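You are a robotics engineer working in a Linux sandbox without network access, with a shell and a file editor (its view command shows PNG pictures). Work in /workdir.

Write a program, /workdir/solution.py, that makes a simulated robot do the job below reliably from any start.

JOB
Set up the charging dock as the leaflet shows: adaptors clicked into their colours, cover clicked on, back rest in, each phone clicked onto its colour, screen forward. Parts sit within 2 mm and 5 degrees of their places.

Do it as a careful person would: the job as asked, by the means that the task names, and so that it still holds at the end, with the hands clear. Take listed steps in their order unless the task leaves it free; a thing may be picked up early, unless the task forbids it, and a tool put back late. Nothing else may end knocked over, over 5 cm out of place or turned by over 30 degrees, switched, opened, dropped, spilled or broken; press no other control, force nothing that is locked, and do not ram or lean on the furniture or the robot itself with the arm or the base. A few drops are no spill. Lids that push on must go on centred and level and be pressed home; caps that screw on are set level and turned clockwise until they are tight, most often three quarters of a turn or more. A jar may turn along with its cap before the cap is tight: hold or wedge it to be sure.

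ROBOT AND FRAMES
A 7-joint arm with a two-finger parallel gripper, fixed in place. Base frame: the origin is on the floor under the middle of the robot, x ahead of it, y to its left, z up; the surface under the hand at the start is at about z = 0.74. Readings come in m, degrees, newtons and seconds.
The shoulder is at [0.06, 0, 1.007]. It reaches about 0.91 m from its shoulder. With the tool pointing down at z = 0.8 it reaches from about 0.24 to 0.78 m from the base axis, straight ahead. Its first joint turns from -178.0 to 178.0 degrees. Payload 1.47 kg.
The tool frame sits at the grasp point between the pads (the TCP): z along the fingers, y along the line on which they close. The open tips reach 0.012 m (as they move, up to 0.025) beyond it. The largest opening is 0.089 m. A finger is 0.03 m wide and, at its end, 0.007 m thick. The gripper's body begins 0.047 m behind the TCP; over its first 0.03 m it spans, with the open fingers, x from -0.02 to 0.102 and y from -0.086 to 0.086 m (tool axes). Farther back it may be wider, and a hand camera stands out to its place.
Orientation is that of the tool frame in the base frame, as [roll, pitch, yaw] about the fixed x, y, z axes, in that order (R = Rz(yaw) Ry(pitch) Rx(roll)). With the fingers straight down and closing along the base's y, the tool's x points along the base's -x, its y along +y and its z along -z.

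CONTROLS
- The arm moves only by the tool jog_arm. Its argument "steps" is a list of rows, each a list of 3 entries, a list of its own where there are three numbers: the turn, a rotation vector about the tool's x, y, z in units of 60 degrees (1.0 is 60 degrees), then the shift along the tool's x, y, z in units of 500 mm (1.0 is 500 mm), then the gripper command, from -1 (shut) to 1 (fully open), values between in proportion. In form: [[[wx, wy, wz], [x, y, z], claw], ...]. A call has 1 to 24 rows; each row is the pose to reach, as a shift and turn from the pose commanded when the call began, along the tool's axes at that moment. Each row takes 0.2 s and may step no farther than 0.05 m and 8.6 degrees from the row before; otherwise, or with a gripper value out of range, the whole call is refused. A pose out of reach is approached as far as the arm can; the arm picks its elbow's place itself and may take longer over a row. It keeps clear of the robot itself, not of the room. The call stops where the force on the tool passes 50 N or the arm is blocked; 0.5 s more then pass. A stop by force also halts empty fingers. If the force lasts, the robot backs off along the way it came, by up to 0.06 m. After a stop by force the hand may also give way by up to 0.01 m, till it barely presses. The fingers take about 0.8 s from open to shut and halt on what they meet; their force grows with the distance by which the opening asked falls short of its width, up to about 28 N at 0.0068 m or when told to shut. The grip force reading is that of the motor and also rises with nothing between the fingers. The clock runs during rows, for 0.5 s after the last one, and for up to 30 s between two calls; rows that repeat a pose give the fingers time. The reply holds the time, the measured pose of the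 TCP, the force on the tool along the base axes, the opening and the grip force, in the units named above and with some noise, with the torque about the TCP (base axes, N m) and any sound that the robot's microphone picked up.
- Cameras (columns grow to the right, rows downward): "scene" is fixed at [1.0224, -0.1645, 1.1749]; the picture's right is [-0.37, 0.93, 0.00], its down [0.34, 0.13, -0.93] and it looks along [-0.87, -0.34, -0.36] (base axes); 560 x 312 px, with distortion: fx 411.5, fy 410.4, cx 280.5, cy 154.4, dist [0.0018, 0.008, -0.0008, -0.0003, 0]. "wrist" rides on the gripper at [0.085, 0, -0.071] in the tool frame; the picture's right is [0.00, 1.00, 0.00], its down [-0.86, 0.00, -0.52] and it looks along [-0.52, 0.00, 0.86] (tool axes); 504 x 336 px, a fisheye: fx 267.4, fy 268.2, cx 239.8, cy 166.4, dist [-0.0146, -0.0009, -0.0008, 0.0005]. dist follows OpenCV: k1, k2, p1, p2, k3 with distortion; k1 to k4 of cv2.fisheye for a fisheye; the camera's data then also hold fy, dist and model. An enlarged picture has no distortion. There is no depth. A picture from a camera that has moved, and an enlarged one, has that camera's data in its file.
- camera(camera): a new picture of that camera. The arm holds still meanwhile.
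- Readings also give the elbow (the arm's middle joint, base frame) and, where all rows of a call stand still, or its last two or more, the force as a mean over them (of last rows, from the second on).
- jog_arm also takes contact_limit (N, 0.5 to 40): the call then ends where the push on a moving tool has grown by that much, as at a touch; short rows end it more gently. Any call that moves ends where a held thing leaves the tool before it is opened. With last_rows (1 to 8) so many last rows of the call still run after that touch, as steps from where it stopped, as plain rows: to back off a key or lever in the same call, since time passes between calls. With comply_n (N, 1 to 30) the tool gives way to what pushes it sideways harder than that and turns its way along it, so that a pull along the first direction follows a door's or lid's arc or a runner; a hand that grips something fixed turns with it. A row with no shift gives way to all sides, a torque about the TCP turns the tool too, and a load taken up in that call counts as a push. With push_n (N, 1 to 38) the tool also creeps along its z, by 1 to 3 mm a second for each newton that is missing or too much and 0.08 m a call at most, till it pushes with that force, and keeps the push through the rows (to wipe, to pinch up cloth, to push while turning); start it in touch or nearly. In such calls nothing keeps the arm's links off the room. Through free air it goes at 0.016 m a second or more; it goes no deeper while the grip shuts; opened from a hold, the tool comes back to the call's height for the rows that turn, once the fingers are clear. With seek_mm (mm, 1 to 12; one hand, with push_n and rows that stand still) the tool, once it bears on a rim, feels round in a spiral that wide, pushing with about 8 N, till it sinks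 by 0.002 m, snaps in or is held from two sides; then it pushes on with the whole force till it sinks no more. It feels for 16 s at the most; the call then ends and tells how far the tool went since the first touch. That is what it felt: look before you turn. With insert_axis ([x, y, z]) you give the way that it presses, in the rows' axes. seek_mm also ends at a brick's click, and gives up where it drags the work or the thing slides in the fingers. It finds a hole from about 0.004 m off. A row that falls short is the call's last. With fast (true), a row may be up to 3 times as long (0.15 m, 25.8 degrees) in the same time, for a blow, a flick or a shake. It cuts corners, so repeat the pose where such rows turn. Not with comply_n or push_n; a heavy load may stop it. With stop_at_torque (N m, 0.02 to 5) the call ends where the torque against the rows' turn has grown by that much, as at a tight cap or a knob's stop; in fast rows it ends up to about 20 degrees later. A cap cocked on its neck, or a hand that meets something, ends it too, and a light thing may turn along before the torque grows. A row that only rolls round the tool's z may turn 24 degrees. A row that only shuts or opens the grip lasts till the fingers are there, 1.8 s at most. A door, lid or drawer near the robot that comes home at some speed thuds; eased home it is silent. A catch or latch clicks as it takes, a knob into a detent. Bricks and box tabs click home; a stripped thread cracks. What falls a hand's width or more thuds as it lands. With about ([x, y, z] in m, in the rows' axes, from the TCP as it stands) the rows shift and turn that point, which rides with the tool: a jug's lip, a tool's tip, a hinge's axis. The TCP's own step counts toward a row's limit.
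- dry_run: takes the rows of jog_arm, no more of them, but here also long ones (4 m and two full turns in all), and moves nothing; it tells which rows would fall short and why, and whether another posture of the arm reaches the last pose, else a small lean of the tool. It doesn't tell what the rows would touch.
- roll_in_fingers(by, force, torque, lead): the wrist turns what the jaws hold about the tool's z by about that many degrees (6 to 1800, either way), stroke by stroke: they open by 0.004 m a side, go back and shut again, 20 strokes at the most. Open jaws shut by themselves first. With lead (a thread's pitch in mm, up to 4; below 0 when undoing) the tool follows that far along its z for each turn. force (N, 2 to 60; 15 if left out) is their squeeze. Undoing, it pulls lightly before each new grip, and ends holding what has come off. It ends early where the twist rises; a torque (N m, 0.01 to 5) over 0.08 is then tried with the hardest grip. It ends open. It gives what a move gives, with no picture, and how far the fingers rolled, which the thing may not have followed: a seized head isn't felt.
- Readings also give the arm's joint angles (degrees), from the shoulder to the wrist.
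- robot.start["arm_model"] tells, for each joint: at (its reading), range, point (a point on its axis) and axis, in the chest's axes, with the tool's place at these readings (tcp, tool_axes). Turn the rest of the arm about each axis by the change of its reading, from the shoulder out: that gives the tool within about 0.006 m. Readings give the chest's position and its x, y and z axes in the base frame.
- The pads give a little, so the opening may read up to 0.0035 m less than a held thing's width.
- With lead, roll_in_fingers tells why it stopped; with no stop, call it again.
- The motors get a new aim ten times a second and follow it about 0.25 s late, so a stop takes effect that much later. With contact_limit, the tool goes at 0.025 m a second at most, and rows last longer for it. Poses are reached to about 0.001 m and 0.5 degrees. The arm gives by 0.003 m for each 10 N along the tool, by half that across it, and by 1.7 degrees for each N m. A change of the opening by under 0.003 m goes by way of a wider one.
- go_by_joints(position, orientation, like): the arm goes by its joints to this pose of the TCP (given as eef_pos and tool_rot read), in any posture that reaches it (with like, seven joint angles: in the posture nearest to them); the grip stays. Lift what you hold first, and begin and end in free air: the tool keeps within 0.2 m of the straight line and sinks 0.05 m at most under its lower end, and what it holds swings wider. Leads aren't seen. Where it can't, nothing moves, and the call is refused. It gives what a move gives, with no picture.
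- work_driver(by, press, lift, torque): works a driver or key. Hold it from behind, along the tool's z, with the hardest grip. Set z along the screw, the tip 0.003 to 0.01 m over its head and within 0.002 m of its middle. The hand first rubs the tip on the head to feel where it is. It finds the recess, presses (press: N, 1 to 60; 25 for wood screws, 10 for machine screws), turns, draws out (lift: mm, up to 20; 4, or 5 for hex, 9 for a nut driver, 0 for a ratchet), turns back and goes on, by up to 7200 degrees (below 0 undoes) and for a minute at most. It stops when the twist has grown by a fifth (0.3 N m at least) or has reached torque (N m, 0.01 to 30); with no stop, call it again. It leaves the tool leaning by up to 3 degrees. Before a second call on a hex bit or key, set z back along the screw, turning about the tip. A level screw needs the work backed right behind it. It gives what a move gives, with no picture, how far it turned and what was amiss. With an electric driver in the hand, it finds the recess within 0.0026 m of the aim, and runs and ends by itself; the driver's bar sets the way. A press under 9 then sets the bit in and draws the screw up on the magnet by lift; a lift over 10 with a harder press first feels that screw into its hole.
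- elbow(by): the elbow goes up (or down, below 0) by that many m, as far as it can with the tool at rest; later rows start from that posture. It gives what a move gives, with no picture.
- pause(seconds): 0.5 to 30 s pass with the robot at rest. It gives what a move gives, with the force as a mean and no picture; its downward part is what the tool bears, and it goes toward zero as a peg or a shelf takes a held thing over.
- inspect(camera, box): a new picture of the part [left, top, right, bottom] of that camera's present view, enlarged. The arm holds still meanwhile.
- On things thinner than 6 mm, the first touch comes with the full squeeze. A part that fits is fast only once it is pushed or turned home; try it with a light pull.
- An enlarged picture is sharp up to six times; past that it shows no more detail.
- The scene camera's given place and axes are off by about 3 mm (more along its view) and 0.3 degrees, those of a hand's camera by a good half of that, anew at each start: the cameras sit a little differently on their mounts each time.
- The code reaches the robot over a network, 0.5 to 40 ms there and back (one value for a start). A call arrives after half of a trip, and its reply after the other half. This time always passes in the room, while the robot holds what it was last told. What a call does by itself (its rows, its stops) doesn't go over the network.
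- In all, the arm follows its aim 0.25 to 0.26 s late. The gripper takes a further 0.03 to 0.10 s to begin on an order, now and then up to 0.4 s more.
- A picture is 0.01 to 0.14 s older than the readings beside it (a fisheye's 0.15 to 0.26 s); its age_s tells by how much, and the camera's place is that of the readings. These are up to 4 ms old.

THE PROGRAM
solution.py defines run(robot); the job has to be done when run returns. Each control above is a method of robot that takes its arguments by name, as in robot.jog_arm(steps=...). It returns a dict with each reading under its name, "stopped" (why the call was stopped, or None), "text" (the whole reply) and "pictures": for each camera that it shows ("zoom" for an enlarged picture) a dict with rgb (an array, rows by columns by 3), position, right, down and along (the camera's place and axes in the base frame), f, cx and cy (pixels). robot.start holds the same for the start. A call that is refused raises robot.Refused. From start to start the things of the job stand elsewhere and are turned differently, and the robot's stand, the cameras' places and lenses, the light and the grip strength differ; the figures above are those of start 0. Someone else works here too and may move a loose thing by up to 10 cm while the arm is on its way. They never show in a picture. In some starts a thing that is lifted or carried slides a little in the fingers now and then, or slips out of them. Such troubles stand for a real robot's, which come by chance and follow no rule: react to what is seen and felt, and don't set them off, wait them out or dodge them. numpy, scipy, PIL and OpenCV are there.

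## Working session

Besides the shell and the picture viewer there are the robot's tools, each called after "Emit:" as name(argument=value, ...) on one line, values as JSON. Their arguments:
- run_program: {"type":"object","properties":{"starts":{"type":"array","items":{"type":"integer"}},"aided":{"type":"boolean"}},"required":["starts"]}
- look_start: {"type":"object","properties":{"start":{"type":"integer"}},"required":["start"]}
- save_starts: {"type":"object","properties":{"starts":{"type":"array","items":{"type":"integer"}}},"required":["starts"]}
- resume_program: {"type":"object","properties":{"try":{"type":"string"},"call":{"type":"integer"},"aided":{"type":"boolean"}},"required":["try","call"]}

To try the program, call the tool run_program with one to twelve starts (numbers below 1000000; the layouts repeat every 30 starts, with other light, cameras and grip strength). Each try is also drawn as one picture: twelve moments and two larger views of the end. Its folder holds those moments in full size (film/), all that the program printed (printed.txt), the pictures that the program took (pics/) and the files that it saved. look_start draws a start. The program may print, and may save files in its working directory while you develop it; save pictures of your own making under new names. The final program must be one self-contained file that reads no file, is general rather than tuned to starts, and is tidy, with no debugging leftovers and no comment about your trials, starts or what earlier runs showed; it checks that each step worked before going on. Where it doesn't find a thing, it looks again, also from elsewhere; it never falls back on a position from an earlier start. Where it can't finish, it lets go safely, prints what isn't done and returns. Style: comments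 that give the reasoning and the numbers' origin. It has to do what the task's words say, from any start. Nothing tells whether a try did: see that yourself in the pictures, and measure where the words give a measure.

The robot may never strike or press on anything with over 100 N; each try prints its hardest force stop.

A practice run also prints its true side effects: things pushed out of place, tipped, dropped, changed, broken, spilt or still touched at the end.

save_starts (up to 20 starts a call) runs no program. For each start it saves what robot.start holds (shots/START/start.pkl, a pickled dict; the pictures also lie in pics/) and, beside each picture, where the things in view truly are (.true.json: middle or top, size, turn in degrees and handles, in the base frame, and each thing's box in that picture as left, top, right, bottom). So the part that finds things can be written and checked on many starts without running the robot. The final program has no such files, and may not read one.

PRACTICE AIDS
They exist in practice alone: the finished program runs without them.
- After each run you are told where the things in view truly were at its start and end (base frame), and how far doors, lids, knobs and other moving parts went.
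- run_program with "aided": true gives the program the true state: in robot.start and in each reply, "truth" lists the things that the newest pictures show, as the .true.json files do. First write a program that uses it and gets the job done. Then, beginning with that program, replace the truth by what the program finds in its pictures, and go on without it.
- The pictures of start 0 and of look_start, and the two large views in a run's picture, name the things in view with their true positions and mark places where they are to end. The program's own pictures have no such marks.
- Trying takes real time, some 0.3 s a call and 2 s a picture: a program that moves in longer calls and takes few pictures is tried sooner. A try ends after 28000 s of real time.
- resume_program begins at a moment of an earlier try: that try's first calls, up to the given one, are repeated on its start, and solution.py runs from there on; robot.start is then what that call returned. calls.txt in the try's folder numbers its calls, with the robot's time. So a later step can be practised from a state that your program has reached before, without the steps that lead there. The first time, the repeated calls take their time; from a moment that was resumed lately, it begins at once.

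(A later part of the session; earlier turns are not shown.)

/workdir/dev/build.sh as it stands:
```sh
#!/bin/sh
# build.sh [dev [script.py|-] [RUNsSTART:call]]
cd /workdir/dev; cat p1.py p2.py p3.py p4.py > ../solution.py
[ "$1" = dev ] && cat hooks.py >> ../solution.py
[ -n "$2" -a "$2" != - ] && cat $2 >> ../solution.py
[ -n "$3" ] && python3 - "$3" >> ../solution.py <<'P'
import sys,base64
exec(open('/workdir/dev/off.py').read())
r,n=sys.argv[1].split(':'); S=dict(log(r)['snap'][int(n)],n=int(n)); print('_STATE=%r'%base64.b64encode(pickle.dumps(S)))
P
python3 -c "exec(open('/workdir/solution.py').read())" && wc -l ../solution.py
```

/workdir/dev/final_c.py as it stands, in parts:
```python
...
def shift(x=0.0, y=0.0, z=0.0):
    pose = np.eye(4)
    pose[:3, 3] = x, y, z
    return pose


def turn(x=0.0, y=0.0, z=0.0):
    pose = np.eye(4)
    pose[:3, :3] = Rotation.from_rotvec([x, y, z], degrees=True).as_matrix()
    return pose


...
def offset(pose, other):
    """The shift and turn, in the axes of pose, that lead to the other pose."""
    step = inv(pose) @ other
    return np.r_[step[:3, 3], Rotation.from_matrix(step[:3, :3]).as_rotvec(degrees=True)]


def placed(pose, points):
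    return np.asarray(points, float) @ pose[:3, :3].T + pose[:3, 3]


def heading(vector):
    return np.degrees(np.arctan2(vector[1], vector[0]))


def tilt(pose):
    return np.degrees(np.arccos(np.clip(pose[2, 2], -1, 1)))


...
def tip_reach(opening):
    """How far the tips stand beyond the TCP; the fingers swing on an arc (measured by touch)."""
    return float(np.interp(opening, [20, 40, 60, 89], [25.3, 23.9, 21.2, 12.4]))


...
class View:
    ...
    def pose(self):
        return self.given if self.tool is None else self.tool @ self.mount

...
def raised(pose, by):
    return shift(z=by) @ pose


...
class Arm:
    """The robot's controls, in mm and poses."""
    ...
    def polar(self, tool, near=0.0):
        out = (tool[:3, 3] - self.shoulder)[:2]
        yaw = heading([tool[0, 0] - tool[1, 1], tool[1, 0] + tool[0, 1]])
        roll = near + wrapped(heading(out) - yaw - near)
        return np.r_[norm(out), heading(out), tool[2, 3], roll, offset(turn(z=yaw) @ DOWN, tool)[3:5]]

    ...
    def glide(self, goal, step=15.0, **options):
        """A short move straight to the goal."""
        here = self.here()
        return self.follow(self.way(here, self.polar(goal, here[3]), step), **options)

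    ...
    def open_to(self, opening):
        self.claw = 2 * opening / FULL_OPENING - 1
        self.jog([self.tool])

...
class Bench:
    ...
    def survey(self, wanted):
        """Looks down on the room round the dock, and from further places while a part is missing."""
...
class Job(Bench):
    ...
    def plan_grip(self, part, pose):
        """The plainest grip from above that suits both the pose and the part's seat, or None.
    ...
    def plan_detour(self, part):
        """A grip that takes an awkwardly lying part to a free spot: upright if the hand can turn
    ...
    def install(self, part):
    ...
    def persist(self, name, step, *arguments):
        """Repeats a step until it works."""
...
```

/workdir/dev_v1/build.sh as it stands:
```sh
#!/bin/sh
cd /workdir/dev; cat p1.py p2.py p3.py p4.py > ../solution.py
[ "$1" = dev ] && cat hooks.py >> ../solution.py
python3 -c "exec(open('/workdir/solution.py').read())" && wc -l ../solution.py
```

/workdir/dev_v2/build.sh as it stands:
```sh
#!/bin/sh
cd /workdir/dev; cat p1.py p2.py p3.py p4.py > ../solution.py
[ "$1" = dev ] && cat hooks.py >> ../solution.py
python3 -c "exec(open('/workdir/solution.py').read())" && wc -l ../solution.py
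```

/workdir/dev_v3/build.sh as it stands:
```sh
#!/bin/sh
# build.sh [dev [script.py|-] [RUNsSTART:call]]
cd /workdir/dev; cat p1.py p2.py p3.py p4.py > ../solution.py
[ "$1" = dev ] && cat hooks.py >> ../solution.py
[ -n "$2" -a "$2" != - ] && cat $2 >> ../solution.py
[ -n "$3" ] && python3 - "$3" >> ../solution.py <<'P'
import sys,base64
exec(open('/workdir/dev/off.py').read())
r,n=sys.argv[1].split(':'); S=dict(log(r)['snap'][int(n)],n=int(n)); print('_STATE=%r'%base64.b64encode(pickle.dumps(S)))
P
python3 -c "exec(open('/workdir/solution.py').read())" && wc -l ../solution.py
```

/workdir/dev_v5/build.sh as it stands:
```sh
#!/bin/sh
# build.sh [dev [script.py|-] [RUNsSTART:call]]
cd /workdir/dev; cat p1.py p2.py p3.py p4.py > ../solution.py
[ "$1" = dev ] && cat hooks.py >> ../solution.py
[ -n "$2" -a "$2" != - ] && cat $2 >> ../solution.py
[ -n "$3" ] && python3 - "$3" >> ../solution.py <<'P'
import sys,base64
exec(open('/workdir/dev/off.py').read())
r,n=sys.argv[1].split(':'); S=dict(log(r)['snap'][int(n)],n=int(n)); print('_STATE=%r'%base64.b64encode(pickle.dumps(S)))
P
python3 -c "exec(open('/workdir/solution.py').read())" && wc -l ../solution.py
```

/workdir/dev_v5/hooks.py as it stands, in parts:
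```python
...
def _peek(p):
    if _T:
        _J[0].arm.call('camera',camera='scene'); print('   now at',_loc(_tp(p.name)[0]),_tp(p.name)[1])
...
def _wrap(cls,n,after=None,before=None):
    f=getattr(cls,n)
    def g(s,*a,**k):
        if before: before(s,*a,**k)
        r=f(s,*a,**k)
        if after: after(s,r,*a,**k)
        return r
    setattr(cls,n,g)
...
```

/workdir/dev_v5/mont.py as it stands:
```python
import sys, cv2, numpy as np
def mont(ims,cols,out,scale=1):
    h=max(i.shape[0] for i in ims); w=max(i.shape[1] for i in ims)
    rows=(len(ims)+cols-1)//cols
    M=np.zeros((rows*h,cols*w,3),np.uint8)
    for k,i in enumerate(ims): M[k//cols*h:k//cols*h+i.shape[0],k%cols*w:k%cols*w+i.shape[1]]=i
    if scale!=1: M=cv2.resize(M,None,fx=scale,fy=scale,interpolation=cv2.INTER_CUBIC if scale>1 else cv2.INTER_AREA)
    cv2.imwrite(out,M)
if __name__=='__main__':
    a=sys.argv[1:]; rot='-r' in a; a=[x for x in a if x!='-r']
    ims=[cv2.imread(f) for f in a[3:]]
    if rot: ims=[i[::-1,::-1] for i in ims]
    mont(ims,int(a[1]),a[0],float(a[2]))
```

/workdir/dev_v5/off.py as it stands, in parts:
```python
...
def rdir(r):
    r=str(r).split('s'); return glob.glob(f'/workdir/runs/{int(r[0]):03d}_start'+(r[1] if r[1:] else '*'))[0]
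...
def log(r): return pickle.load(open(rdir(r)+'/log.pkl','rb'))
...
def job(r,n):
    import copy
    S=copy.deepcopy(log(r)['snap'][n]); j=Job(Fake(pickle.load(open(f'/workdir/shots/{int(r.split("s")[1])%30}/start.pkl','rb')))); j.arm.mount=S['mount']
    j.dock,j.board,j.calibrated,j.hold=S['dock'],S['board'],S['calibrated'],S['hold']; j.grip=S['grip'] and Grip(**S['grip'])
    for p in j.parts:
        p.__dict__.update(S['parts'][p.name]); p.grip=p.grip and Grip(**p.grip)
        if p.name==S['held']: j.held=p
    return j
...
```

View /workdir/dev/b.png

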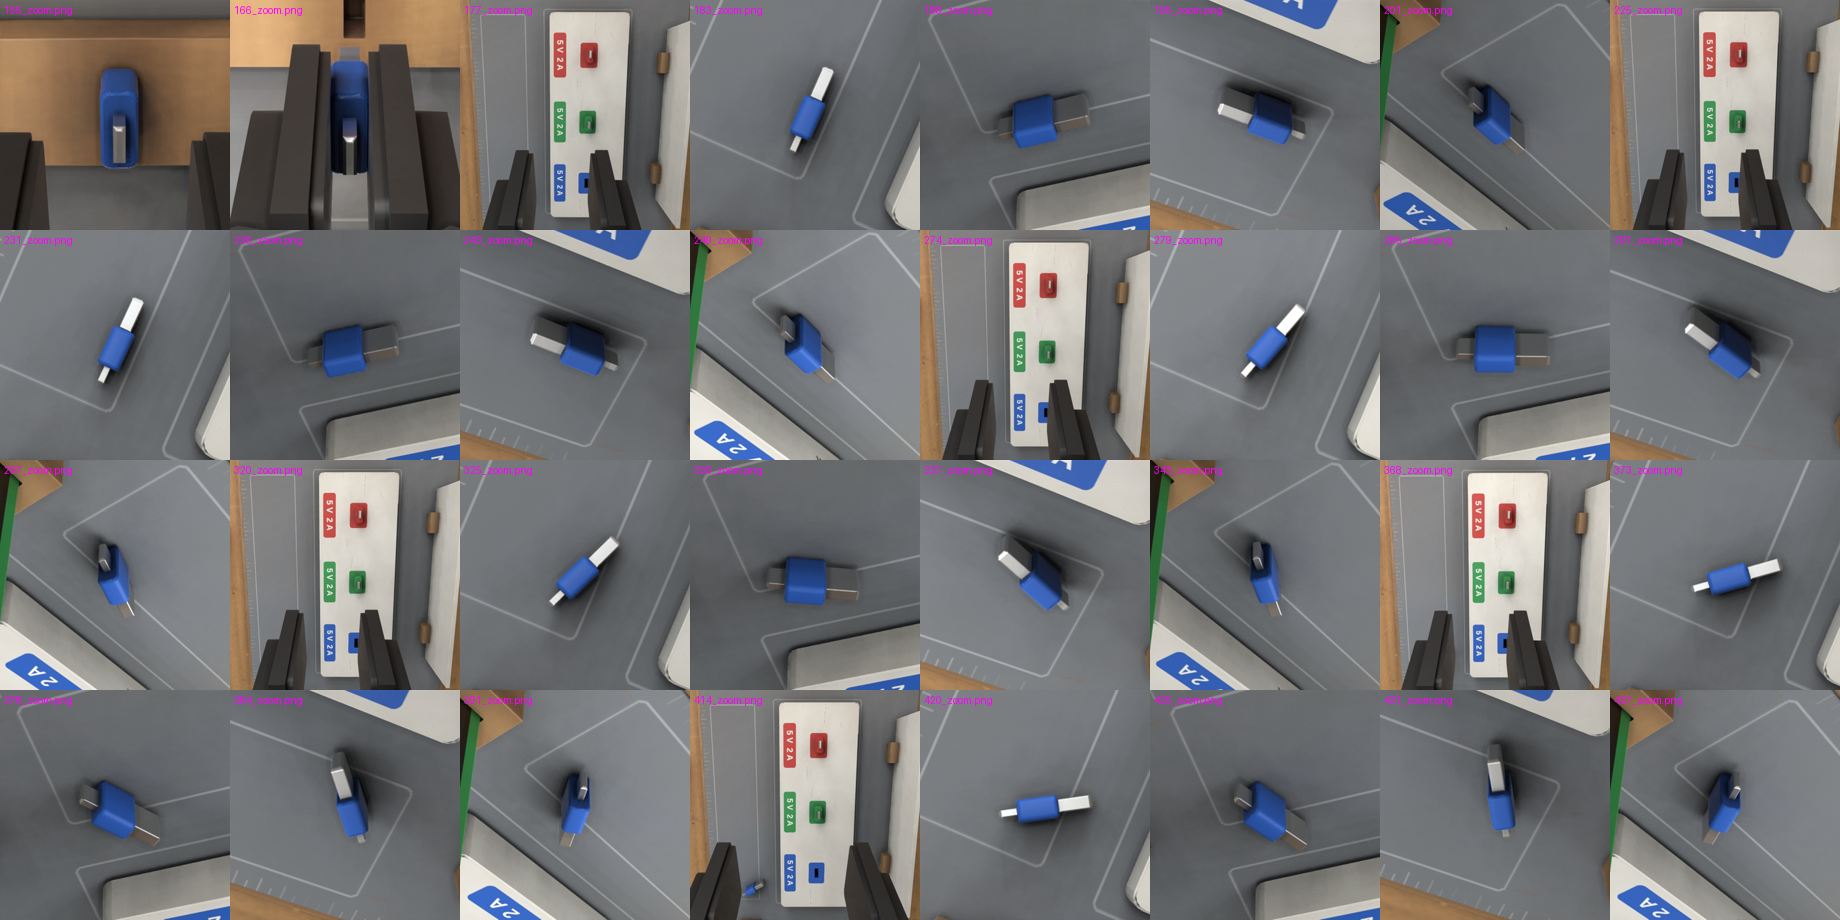

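```bash
cd /workdir; grep -n "PICK" runs/061_start56/log.txt | head -4; cat > dev/t17.py <<'E'
exec(open('/workdir/dev/off.py').read())
import re
r='061s56'; n=int(re.search(r'\[(\d+)\] PICK blue adaptor',open(rdir(r)+'/log.txt').read())[1]); j=job(r,n); p=j.adaptors[2]
for yaw in range(0,360,20):
  for s in (90,-90):
    if s<0 and yaw%60: continue
    p.pose=shift(515,189,757)@turn(z=yaw)@turn(y=s); t0=time.process_time()
    g=j.plan_grip(p,p.pose) or j.plan_detour(p)
    if g is None: print(yaw,s,None); continue
    tips=placed(g.tool,(0,0,tip_reach(g.width)))
    print(yaw,s,'w',g.width,g.opening,'tips',tips.round(1),'axis',g.tool[:3,2].round(2),'pick',j.arm.polar(p.pose@g.tool).round(0),'goal',offset(j.board,g.goal)[:3].round(0),'up',g.goal[2,:3].round(1),j.arm.polar(g.goal@g.tool).round(0))
E
python3 dev/t17.py; sed -n 185,225p runs/073_start326/calls.txt | tr '\n' ';'
```

```text
18:[41] PICK red adaptor [-214.9, 50.7, -3.0, 0.0, 0.0, 0.0] tips [-6.0, 0.0, 2.0] w 8.0 24.0 polar [777.0, 41.0, 792.0, -49.0, -0.0, 30.0]
36:[82] PICK green adaptor [-214.8, -69.3, -3.0, -0.1, 0.0, -0.1] tips [0.0, 0.0, -5.0] w 8.0 24.0 polar [696.0, 48.0, 788.0, -42.0, 0.0, 0.0]
54:[120] PICK blue adaptor [-214.9, -9.2, -3.0, 0.1, 0.0, -0.2] tips [-2.0, 0.0, -2.0] w 8.0 24.0 polar [736.0, 44.0, 791.0, -46.0, -0.0, 10.0]
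71:[160] PICK dark cover [47.3, -201.1, -21.3, 0.9, -2.4, 169.2] tips [0.0, 0.0, -4.0] w 40.0 56.0 polar [420.0, 37.0, 770.0, 137.0, 2.0, -1.0]
0 90 w 8.0 24.0 tips [ 1.3  0.  -0.8] axis [ 0.87  0.   -0.5 ] pick [503.  22. 778.  22.   0. -30.] goal [110. -85.  -5.] up [0. 0. 1.] [491.  25. 778.  92.   0.  60.]
0 -90 w 32.0 39.0 tips [ 0.9 -7.6 -3. ] axis [-0.87 -0.5   0.  ] pick [497.  23. 779. -67.   0. -30.] goal [110. -85. -15.] up [ 1. -0.  0.] [495.  22. 778.  15.   0. -30.]
20 90 w 8.0 24.0 tips [ 1.3  0.  -0.8] axis [ 0.87  0.   -0.5 ] pick [504.  22. 778.   2.   0. -30.] goal [110. -85.  -5.] up [0. 0. 1.] [491.  25. 778.  92.   0.  60.]
40 90 w 8.0 24.0 tips [ 1.3  0.  -0.8] axis [ 0.87  0.   -0.5 ] pick [504.  23. 778. -17.   0. -30.] goal [110. -85.  -5.] up [0. 0. 1.] [491.  25. 778.  92.   0.  60.]
60 90 w 8.0 24.0 tips [ 3.   0.  -8.1] axis [ 0.97  0.   -0.26] pick [491.  22. 778. -38.   0. -15.] goal [110. -85. -15.] up [-1. -0.  0.] [491.  23. 778. -75.  -0. -15.]
60 -90 w 8.0 24.0 tips [-5.   0.   4.2] axis [-1.  0. -0.] pick [489.  22. 777. 142.   0.   0.] goal [110. -85. -15.] up [ 1. -0.  0.] [492.  23. 776. -75.   0.  -0.]
80 90 w 8.0 24.0 tips [ 1.3  0.  -0.8] axis [ 0.87  0.   -0.5 ] pick [499.  24. 778. -56.   0. -30.] goal [110. -85.  -5.] up [0. 0. 1.] [491.  25. 778.  92.   0.  60.]
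100 90 w 8.0 24.0 tips [-3.7  0.  -6.7] axis [ 0.62  0.   -0.79] pick [496.  24. 776. 104.   0.  52.] goal [110. -85.  -5.] up [0. 0. 1.] [491.  25. 779. -88.   0. -38.]
120 90 w 8.0 24.0 tips [-4.6  0.  -6.1] axis [ 0.5   0.   -0.87] pick [491.  24. 774.  84.   0.  60.] goal [110. -85.  -5.] up [0. 0. 1.] [491.  25. 782. -88.   0. -30.]
120 -90 w 8.0 24.0 tips [-8.  0. -0.] axis [-1.  0. -0.] pick [492.  23. 774.  83.   0.  -0.] goal [110. -85. -15.] up [ 1. -0.  0.] [491.  23. 773. -95.   0.   0.]
140 90 w 8.0 24.0 tips [ 1.3  0.  -0.8] axis [ 0.87  0.   -0.5 ] pick [ 487.   24.  778. -116.    0.  -30.] goal [110. -85.  -5.] up [0. 0. 1.] [491.  25. 778.  92.   0.  60.]
160 90 w 8.0 24.0 tips [3.3 0.  6.4] axis [ 0.97  0.   -0.26] pick [ 483.   24.  778. -136.    0.  -15.] goal [110. -85. -15.] up [-1. -0.  0.] [495.  24. 777. -74.  -0. -15.]
180 90 w 32.0 39.0 tips [-0.9  7.6 -3. ] axis [0.87 0.5  0.  ] pick [497.  23. 779. -67.   0. -30.] goal [110. -85. -15.] up [-1. -0.  0.] [495.  22. 778.  15.   0. -30.]
180 -90 w 8.0 24.0 tips [-1.3  0.  -0.8] axis [-0.87  0.   -0.5 ] pick [503.  22. 778.  22.   0. -30.] goal [110. -85.  -5.] up [0. 0. 1.] [491.  25. 778.  92.   0.  60.]
200 90 w 32.0 39.0 tips [ 3.3 -6.4 -3. ] axis [0.97 0.26 0.  ] pick [496.  24. 777. -86.   0. -15.] goal [110. -85. -15.] up [-1. -0.  0.] [504.  23. 776.  -5.   0. -15.]
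220 90 w 32.0 39.0 tips [-2.2  6.8 -3. ] axis [0.87 0.5  0.  ] pick [ 494.   23.  780. -107.    0.  -30.] goal [110. -85. -15.] up [-1. -0.  0.] [496.  22. 779.  15.   0. -30.]
240 90 w 8.0 24.0 tips [5.  0.  4.2] axis [ 1.  0. -0.] pick [489.  22. 777. 142.   0.  -0.] goal [110. -85. -15.] up [-1. -0.  0.] [492.  23. 776. -75.  -0.   0.]
240 -90 w 8.0 24.0 tips [-3.   0.  -8.1] axis [-0.97  0.   -0.26] pick [491.  22. 778. -38.   0. -15.] goal [110. -85. -15.] up [ 1. -0.  0.] [491.  23. 778. -75.   0. -15.]
260 90 w 8.0 24.0 tips [ 8.  0. -7.] axis [ 1.  0. -0.] pick [496.  23. 774. -57.   0.   0.] goal [ 55. -85. -15.] up [-1. -0.  0.] [513.  28. 773. 104.   0.  -0.]
280 90 w 8.0 24.0 tips [ 8.  0. -7.] axis [ 1.  0. -0.] pick [494.  23. 774. -77.   0.  -0.] goal [ 55. -85. -15.] up [-1. -0.  0.] [513.  28. 773. 104.   0.  -0.]
300 90 w 8.0 24.0 tips [ 8.  0. -0.] axis [ 1.  0. -0.] pick [492.  23. 774. -97.   0.   0.] goal [110. -85. -15.] up [-1. -0.  0.] [491.  23. 773.  85.   0.  -0.]
300 -90 w 8.0 24.0 tips [ 4.6  0.  -6.1] axis [-0.5   0.   -0.87] pick [491.  24. 774.  84.   0.  60.] goal [110. -85.  -5.] up [0. 0. 1.] [491.  25. 782. -88.   0. -30.]
320 90 w 8.0 24.0 tips [3.  0.  8.1] axis [0.97 0.   0.26] pick [ 493.   22.  778. -118.    0.  -15.] goal [ 55. -85. -15.] up [-1. -0.  0.] [515.  29. 778. 105.   0. -15.]
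340 90 w 8.0 24.0 tips [ 3.3  0.  -6.4] axis [0.97 0.   0.26] pick [ 483.   24.  778. -136.    0.  -15.] goal [ 55. -85. -15.] up [-1. -0.  0.] [511.  27. 777. 104.   0. -15.]
185 246.8 s jog_arm;186 247.9 s jog_arm;187 249.0 s jog_arm;188 249.9 s jog_arm;189 251.1 s jog_arm;190 252.2 s pause;191 253.0 s jog_arm;192 254.9 s jog_arm;193 256.1 s pause;194 256.1 s camera;195 256.2 s inspect;196 258.3 s jog_arm;197 259.8 s jog_arm;198 260.9 s pause;199 261.0 s camera;200 261.0 s inspect;201 264.2 s jog_arm;202 265.0 s jog_arm;203 266.1 s pause;204 266.1 s camera;205 266.2 s inspect;206 268.8 s jog_arm;207 271.3 s jog_arm;208 272.1 s jog_arm;209 273.2 s pause;210 273.2 s camera;211 273.3 s inspect;212 276.4 s jog_arm;213 279.2 s jog_arm;214 279.9 s jog_arm;215 281.1 s pause;216 281.1 s camera;217 281.1 s inspect;218 304.3 s jog_arm;219 306.1 s jog_arm;220 308.9 s jog_arm;221 310.2 s go_by_joints;222 312.9 s jog_arm;223 315.5 s jog_arm;224 316.8 s jog_arm;225 317.5 s jog_arm;
```

View /workdir/runs/073_start326/film.png

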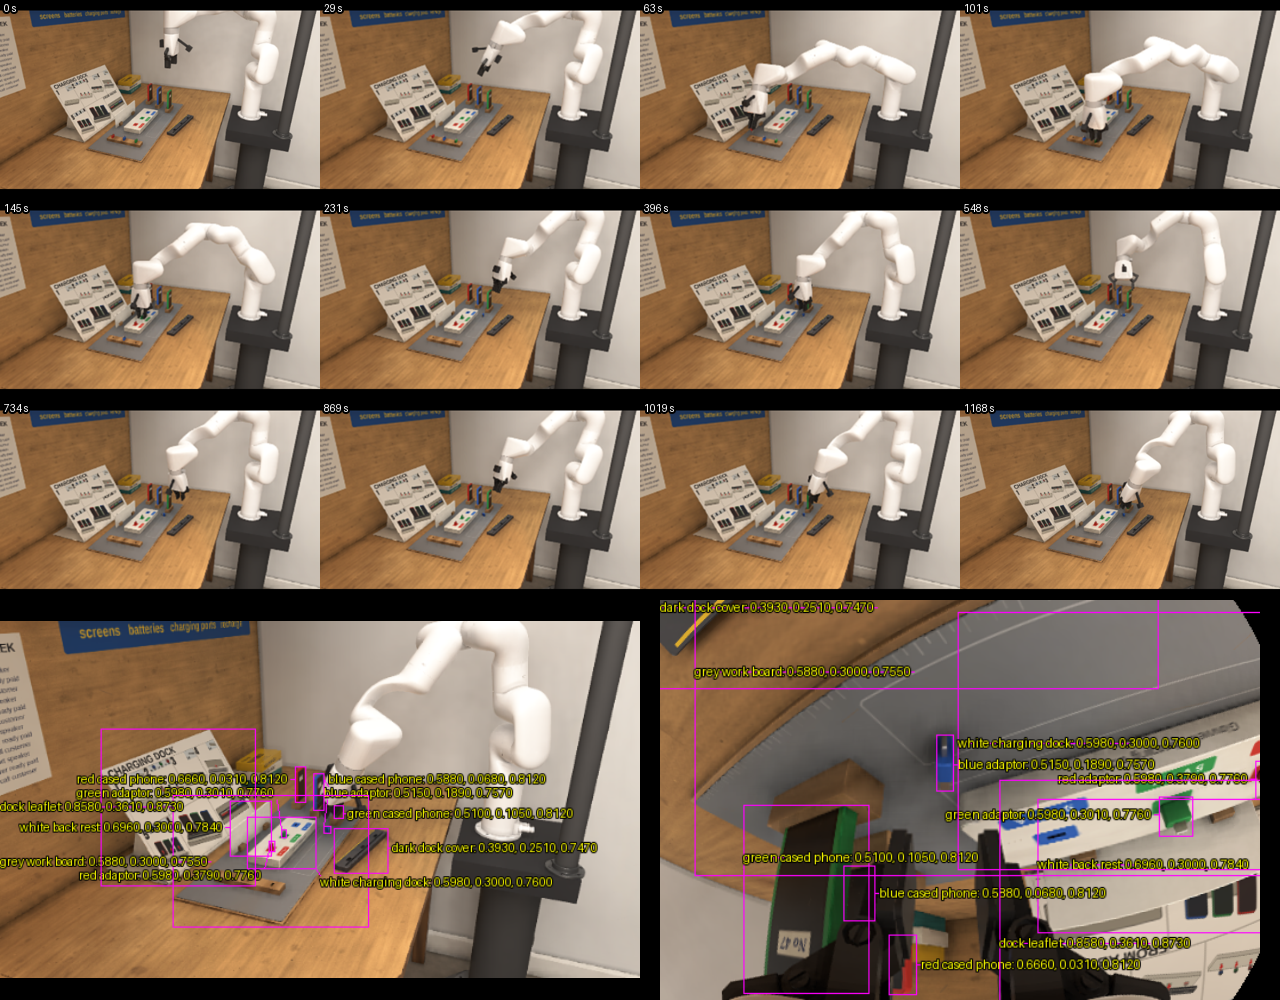

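```bash
cd /workdir; nproc; cat dev/mc.py; cat > dev/t18.py <<'E'
exec(open('/workdir/dev/off.py').read())
import re
from multiprocessing import Pool
r='061s56'; n=int(re.search(r'\[(\d+)\] PICK blue adaptor',open(rdir(r)+'/log.txt').read())[1])
def one(k):
    rng=np.random.default_rng(k); j=job(r,n); p=j.adaptors[2]; p.pose=shift(515,189,757)@turn(z=30*k)@turn(y=90); out=[]
    for step in range(6):
        g=j.plan_grip(p,p.pose)
        if g: out.append('FIT'); break
        g=j.plan_detour(p)
        if g is None: out.append(None); break
        out.append((*offset(j.board,g.goal)[:2].round(0).tolist(),round(heading(g.goal[:,2])) if tilt(g.goal)>45 else 'UP',g.width))
        p.pose=shift(*g.goal[:3,3]+[*rng.normal(0,.8,2),rng.normal(0,.4)])@turn(z=rng.normal(0,1.5))@shift(*-g.goal[:3,3])@g.goal
    return out
if __name__=='__main__':
    for k,o in enumerate(Pool(int(sys.argv[1])).map(one,range(12))): print(30*k,o)
E
time OMP_NUM_THREADS=1 OPENBLAS_NUM_THREADS=1 python3 dev/t18.py $(nproc)
```

```text
2
# Monte-Carlo of the detour planner:  mc.py kind N [seed0]
exec(open('/workdir/dev/plan.py').read().split('def one(k)')[0])
def scene(k):
    st=pickle.load(open(f'/workdir/shots/{k}/start.pkl','rb')); T=truth(k); a=Fake(st); j=Job(a)
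    D=tpose(T,'dock')
    if D is None:
        D=next((tpose(T,n.replace('white ',''))@shift(-h[0],-h[1]) for n,h in HOME.items() if tpose(T,n.replace('white ','')) is not None),None); D[2,3]=772
    j.dock=j.board=D
    for p in j.parts: p.pose=p.home=D@shift(*HOME[p.name],p.stored) if p.name in HOME else tpose(T,'cover')
    if j.cover.pose is None: j.cover.pose=D@shift(0,-220,-25)
    a.roll_to(np.clip(a.here()[3],-120,120)); j.aim(placed(D,(0,-30,0)),330,180,20)
    return j
def trial(arg):
    kind,seed=arg; rng=np.random.default_rng(seed); k=seed%30; j=scene(k); D=j.dock
    ps=[p for p in j.parts if p.kind==kind]; p=ps[rng.integers(len(ps))]
    for q in j.parts[:j.parts.index(p)]: q.fitted=True
    while True:
        t=rng.uniform(); a,b=placed(inv(D),p.home[:3,3]),p.seat[:3,3]; xy=(a+t*(b-a))[:2]+rng.normal(0,25 if kind=='adaptor' else 60,2)
        face=rng.choice([0,180,90,-90],p=[.4,.4,.1,.1] if kind=='adaptor' else [.5,.5,0,0]); st=turn(z=rng.uniform(0,360))@turn(x=-90)@turn(z=face)
        if kind=='cover': st=turn(z=rng.uniform(0,360))@turn(x=face if abs(face)==90 else rng.choice([90,-90]))
        if kind=='cover' and seed%3:
            a=np.radians(rng.uniform(38,65)); p.pose=None
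            for y in np.arange(-80,-45,.2):
                P=D@shift(rng.uniform(-60,60) if y==-80 else offset(D,P)[0],y)@turn(x=np.degrees(a))@turn(z=180*(seed%2)); P=raised(P,D[2,3]-24-p.corners(P)[:,2].min()); at,h=p.bounds(P)
                if gaps(at[None],h[None],j.dock_box())[0]<0.1: break
            z=-24; xy=offset(D,P)[:2]; face=round(np.degrees(a)); break
        z=0 if (abs(xy)<DOCK_HALF).all() else -24 if abs(xy[0])<317 and -142<xy[1]<124 else -32
        P=D@shift(*xy)@st; P=raised(P,D[2,3]+z-p.corners(P)[:,2].min()+0.01)
        at,h=p.bounds(P)
        if all(gaps(at[None],h[None],o)[0]>0 for o in j.obstacles(p)): break
    out=f'{seed} L{k} r{norm((D[:3,3]-j.arm.shoulder)[:2]):.0f} {p.name} {xy.round().tolist()} z{z} face {face} dir {heading((inv(D)@P)[:,2]):.0f}:'; t0=time.time()
    p.pose=P
    for step in range(6):
        g=j.plan_grip(p,p.pose)
        if g: return out+f' OK {time.time()-t0:.0f}s'
        g=j.plan_detour(p)
        if g is None:
            try: s,push=j.plan_shove(p); j.arm.opening=0; j.travel(raised(s,30)); j.arm.glide(s); j.arm.glide(shift(*push)@s); p.pose=shift(*push*.9)@p.pose; j.aim(p.pose[:3,3],250,180,31); out+=f' shove {(D[:3,:3].T@push)[:2].round().tolist()}'
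            except Setback as e: return out+f' FAIL {e} {len(j.any_grips(p,p.pose))} grips {time.time()-t0:.0f}s'
            if kind=='cover': return out+f' OK {time.time()-t0:.0f}s'
            continue
        try:
            j.arm.opening=g.opening; j.travel(backed(p.pose@g.tool,g.hover)); j.arm.glide(p.pose@g.tool); j.arm.opening=g.width
            j.held,j.hold,j.grip=p,inv(g.tool),g; j.travel(raised(g.goal@g.tool,20)); j.arm.glide(g.goal@g.tool); j.let_go()
            j.aim(p.pose[:3,3],250,180,31)
        except Setback as e: return out+f' FAIL route step {step} held {j.held is not None} {e}'
        out+=f' w{g.width:.0f}->{offset(D,g.goal)[:2].round().tolist()} t{tilt(g.goal):.0f} lean {180-tilt(g.goal@g.tool):.0f}'
        if kind=='cover' and tilt(p.pose)>5: p.pose=shift(*p.pose[:2,3],p.corners(p.pose)[:,2].min()+7)@turn(z=heading(p.pose[:,0]))
    return out+' FAIL loop'
if __name__=='__main__':
    s0=int(sys.argv[3]) if sys.argv[3:] else 0
    with mp.Pool(2) as P:
        for l in P.imap(trial,[(sys.argv[1],s) for s in (eval(sys.argv[2]) if "," in sys.argv[2] else range(s0,s0+int(sys.argv[2])))]): print(l.replace('.0',''),flush=True)
0 [(110.0, -85.0, 'UP', 8.0), 'FIT']
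30 [(110.0, -85.0, 'UP', 8.0), 'FIT']
60 [(110.0, -85.0, 98, 8.0), (110.0, -85.0, 'UP', 8.0), 'FIT']
90 [(110.0, -85.0, 'UP', 8.0), 'FIT']
120 [(110.0, -85.0, 'UP', 8.0), 'FIT']
150 [(110.0, -85.0, 98, 8.0), (110.0, -85.0, 'UP', 8.0), 'FIT']
180 [(110.0, -85.0, 98, 32.0), (110.0, -85.0, 'UP', 8.0), 'FIT']
210 [(110.0, -85.0, 118, 32.0), (110.0, -85.0, 'UP', 8.0), 'FIT']
240 [(110.0, -85.0, 98, 8.0), (110.0, -85.0, 'UP', 8.0), 'FIT']
270 [(55.0, -85.0, 103, 8.0), (55.0, -85.0, 'UP', 8.0), 'FIT']
300 [(110.0, -85.0, 118, 8.0), (110.0, -85.0, 'UP', 8.0), 'FIT']
330 [(55.0, -85.0, 103, 8.0), (55.0, -85.0, 'UP', 8.0), 'FIT']
real	2m15.241s
user	3m59.834s
sys	0m0.144s
```

```bash
cd /workdir; cat > dev/script_326.py <<'E'
_STATE=b'x'
def _resume(robot):
    robot.start.update(robot.pause(seconds=0.5)); robot.start['chest position']=[0,0,1.007]
    robot.start['pictures']=robot.camera(camera='wrist')['pictures']
    j=Job(Arm(robot)); j.adaptors[0].fitted=j.adaptors[1].fitted=True; j.arm.latched=2; j.arm.open_to(89)
    j.arm.glide(raised(j.arm.tool,20))
    j.persist('dock',j.calibrate); j.survey(j.parts[3:])
    for p,y in zip(j.adaptors,(50,-70,-10)): p.home=j.board@shift(-215,y,-3)
    j.adaptors[2].last=np.array([515,189,790.]); return j
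def _SCRIPT(j):
    p=j.adaptors[2]
    _wrap(Job,'set_down',lambda s,*a:_peek(p))
    for k in range(5):
        try: j.install(p); break
        except Setback as e: print('attempt',k+1,e)
E
sh dev/build.sh dev script_326.py
```

```text
1737 ../solution.py
```

Emit:
resume_program(try="073_start326", call=195, aided=true)

```text
start 326: the program ran to its end; ended at 661 s after 289 calls; force stops 0; side effects: none; picture: runs/074_start326/film.png
truly, at the start (base frame, m): white back rest middle [0.696, 0.3, 0.784], turned -90.0 degrees; red adaptor middle [0.648, 0.515, 0.766], turned -90.0 degrees; green adaptor middle [0.528, 0.515, 0.766], turned -90.0 degrees; blue adaptor middle [0.588, 0.515, 0.766], turned -90.0 degrees; dark dock cover middle [0.393, 0.251, 0.747], turned 80.0 degrees; red cased phone middle [0.666, 0.031, 0.812], turned -90.0 degrees; green cased phone middle [0.51, 0.105, 0.812], turned -90.0 degrees; blue cased phone middle [0.588, 0.068, 0.812], turned -90.0 degrees; white charging dock middle [0.598, 0.3, 0.76], turned -90.0 degrees; grey work board middle [0.588, 0.3, 0.755], turned -90.0 degrees
truly, at the end (base frame, m): white back rest middle [0.696, 0.3, 0.784], turned -90.0 degrees; red adaptor middle [0.598, 0.379, 0.776], turned -90.0 degrees; green adaptor middle [0.598, 0.301, 0.776], turned -90.0 degrees; blue adaptor middle [0.511, 0.189, 0.757], turned 93.0 degrees; dark dock cover middle [0.393, 0.251, 0.747], turned 80.0 degrees; red cased phone middle [0.666, 0.031, 0.812], turned -90.0 degrees; green cased phone middle [0.51, 0.105, 0.812], turned -90.0 degrees; blue cased phone middle [0.588, 0.068, 0.812], turned -90.0 degrees; grey work board middle [0.588, 0.3, 0.755], turned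 -90.0 degrees; white charging dock middle [0.598, 0.3, 0.76], turned -90.0 degrees; dock leaflet middle [0.858, 0.361, 0.873], turned -92.0 degrees
   now at [112.2, -79.9, -14.7, -0.0, 0.0, -41.0] 90
attempt 1 it first had to be set right
   now at [111.2, -79.9, -14.7, -0.0, 0.0, -48.0] 90
attempt 2 it first had to be set right
   now at [119.2, -81.9, -14.7, -0.0, 0.0, -88.0] 90
attempt 3 it first had to be set right
   now at [113.2, -84.9, -14.7, -0.0, -0.0, -171.0] 90
attempt 4 it first had to be set right
   now at [111.2, -86.9, -14.7, -0.0, -0.0, -177.0] 90
attempt 5 it first had to be set right
calls 289 real 621
```

```bash
cd /workdir; cp dev/final_c.py solution.py; grep -v "nudge\|measure \|untwist\|measure_dock" runs/074_start326/log.txt | cut -c1-220
```

```text
[22] calibrated [-0.97, -0.43, 2.14, 0.17, 0.12, 0.03] TRUE-ERR [-0.2, -0.2, -0.3, 0.0, -0.0, 0.0] tilt 0
[42] screens [(-0.11, 1), (-0.21, 0), (-0.02, 0)]
[70] LOCATED blue adaptor views [51, 57, 63, 70] None shares [0.02, 0.02, 0.02, 0.02]  1s
[70] LOCATED blue adaptor views [51, 57, 63] None shares [0.08, 0.08, 0.08, 0.08]  1s
[70] LOCATED blue adaptor views [51, 57, 70] [104.3, -82.8, -15.0, 126.8, -1.1, 126.8] shares [0.78, 0.78, 0.78, 0.78] TRUE-ERR [0.2, 0.1, -0.2] tilt 90 vs 90 1s
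[70] PICK blue adaptor [104.3, -82.8, -15.0, 126.8, -1.1, 126.8] tips [-3.0, 7.0, -3.0] w 32.0 39.0 polar [484.0, 24.0, 777.0, -155.0, 0.0, -15.0] goal [110.0, -85.0, -15.0, 6.1, -89.9, 6.1] [504.0, 22.0, 777.0, 14.0, 0.
    [87] creep True [-0.1, 0.0, -0.1] [-0.1, 0.1, -0.1]
[88] SETDOWN w 32.3
    [89] stopped in row 21: the force on the tool changed by as much as was asked; the commanded pose now lies on the r
   now at [112.2, -79.9, -14.7, -0.0, 0.0, -41.0] 90
attempt 1 it first had to be set right
[121] LOCATED blue adaptor views [104, 109, 115, 121] [113.9, -81.9, -14.6, 30.4, 86.2, -30.4] shares [0.89, 0.89, 0.89, 0.89] TRUE-ERR [-0.6, -0.1, 0.2] tilt 90 vs 90 1s
[121] PICK blue adaptor [113.9, -81.9, -14.6, 30.4, 86.2, -30.4] tips [-2.0, 7.0, -3.0] w 32.0 48.0 polar [493.0, 23.0, 781.0, -118.0, -0.0, -30.0] goal [110.0, -85.0, -15.0, 123.3, 8.3, -123.3] [496.0, 22.0, 780.0, 15.0
    [128] posture [26.4, 14.6, 4.4, 129.4, -53.7, 37.1, -66.4] [0.1705, 0.0562, 1.2745] [493.0, 23.0, 817.0, -118.0, -0.0, -30.0]
    [136] creep True [-0.2, 0.2, -0.2] [0.0, -0.0, -0.3]
[137] SETDOWN w 32.2
    [138] stopped in row 5: the force on the tool changed by as much as was asked; the commanded pose now lies on the ro
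   now at [111.2, -79.9, -14.7, -0.0, 0.0, -48.0] 90
attempt 2 it first had to be set right
[171] LOCATED blue adaptor views [153, 159, 165, 171] [113.4, -82.2, -15.0, 35.6, 84.8, -35.6] shares [0.87, 0.87, 0.87, 0.87] TRUE-ERR [0.2, -0.2, -0.2] tilt 90 vs 90 1s
[171] PICK blue adaptor [113.4, -82.2, -15.0, 35.6, 84.8, -35.6] tips [3.0, -7.0, -3.0] w 32.0 48.0 polar [490.0, 24.0, 777.0, -111.0, -0.0, -15.0] goal [110.0, -85.0, -15.0, 123.3, 8.3, -123.3] [504.0, 22.0, 777.0, 14.0
    [187] creep True [0.3, -0.4, -0.4] [-0.0, 0.1, -0.2]
[188] SETDOWN w 32.5
    [189] stopped in row 22: the force on the tool changed by as much as was asked; the commanded pose now lies on the r
   now at [119.2, -81.9, -14.7, -0.0, 0.0, -88.0] 90
attempt 3 it first had to be set right
[221] LOCATED blue adaptor views [204, 209, 215, 221] [118.7, -85.1, -14.5, 71.3, -67.9, 71.3] shares [0.87, 0.87, 0.87, 0.87] TRUE-ERR [-0.6, -0.2, 0.3] tilt 90 vs 90 2s
[221] PICK blue adaptor [118.7, -85.1, -14.5, 71.3, -67.9, 71.3] tips [1.0, -8.0, -3.0] w 32.0 39.0 polar [492.0, 22.0, 779.0, -71.0, 0.0, -30.0] goal [110.0, -85.0, -15.0, 6.1, -89.9, 6.1] [495.0, 22.0, 779.0, 15.0, 0.0
    [235] creep True [0.3, -0.2, 0.2] [-0.0, -0.4, -0.1]
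[236] SETDOWN w 32.6
    [240] stopped in row 12: the force on the tool changed by as much as was asked; the commanded pose now lies on the r
   now at [113.2, -84.9, -14.7, -0.0, -0.0, -171.0] 90
attempt 4 it first had to be set right
[273] LOCATED blue adaptor views [255, 261, 267, 273] [110.6, -85.6, -14.5, 122.9, 9.1, -122.9] shares [0.81, 0.81, 0.81, 0.81] TRUE-ERR [0.4, -0.3, 0.2] tilt 90 vs 90 1s
[273] PICK blue adaptor [110.6, -85.6, -14.5, 122.9, 9.1, -122.9] tips [-4.0, 0.0, -7.0] w 8.0 24.0 polar [494.0, 24.0, 776.0, 106.0, -0.0, 52.0] goal [110.0, -85.0, -5.0, -0.0, 0.0, 22.7] [492.0, 25.0, 780.0, -88.0, 0.0
    [284] creep True [0.2, 0.0, 0.3] [-0.1, -0.0, 0.1]
[285] SETDOWN w 7.8
    [286] stopped in row 6: the force on the tool changed by as much as was asked; the commanded pose now lies on the ro
   now at [111.2, -86.9, -14.7, -0.0, -0.0, -177.0] 90
attempt 5 it first had to be set right
calls 289 real 621
```

```bash
cd /workdir; cmp solution.py dev/final_c.py && echo same; wc -l solution.py; ls; ls dev | head -80
```

```text
same
1564 solution.py
dev
dev_v1
dev_v2
dev_v3
dev_v4
dev_v5
pics
runs
shots
solution.py
start0
M14.npy
a.png
b.png
base.py
build.sh
cal14.npy
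drop.py
e1.py
ed.py
ends066.png
exp_head.py
final_a.py
final_b.py
final_c.py
fits.py
hooks.py
lg.sh
looks.py
mc.py
meas1.py
meas2.py
mkdrop.py
mont.py
off.py
p1.py
p2.py
p3.py
p4.py
plan.py
plan2.py
reloc.py
sc0.png
sc1.png
sc2.png
script.py
script_326.py
script_cover.py
script_fault.py
script_lean.py
script_lean2.py
script_lean3.py
script_rest.py
script_slide.py
sh.sh
show.py
sights.py
survey.py
survey2.py
t1.py
t10.py
t11.py
t12.py
t13.py
t14.py
t15.py
t16.py
t17.py
t18.py
t2.py
t3.py
t4.py
t5.py
t6.py
t7.py
t8.py
t9.py
```

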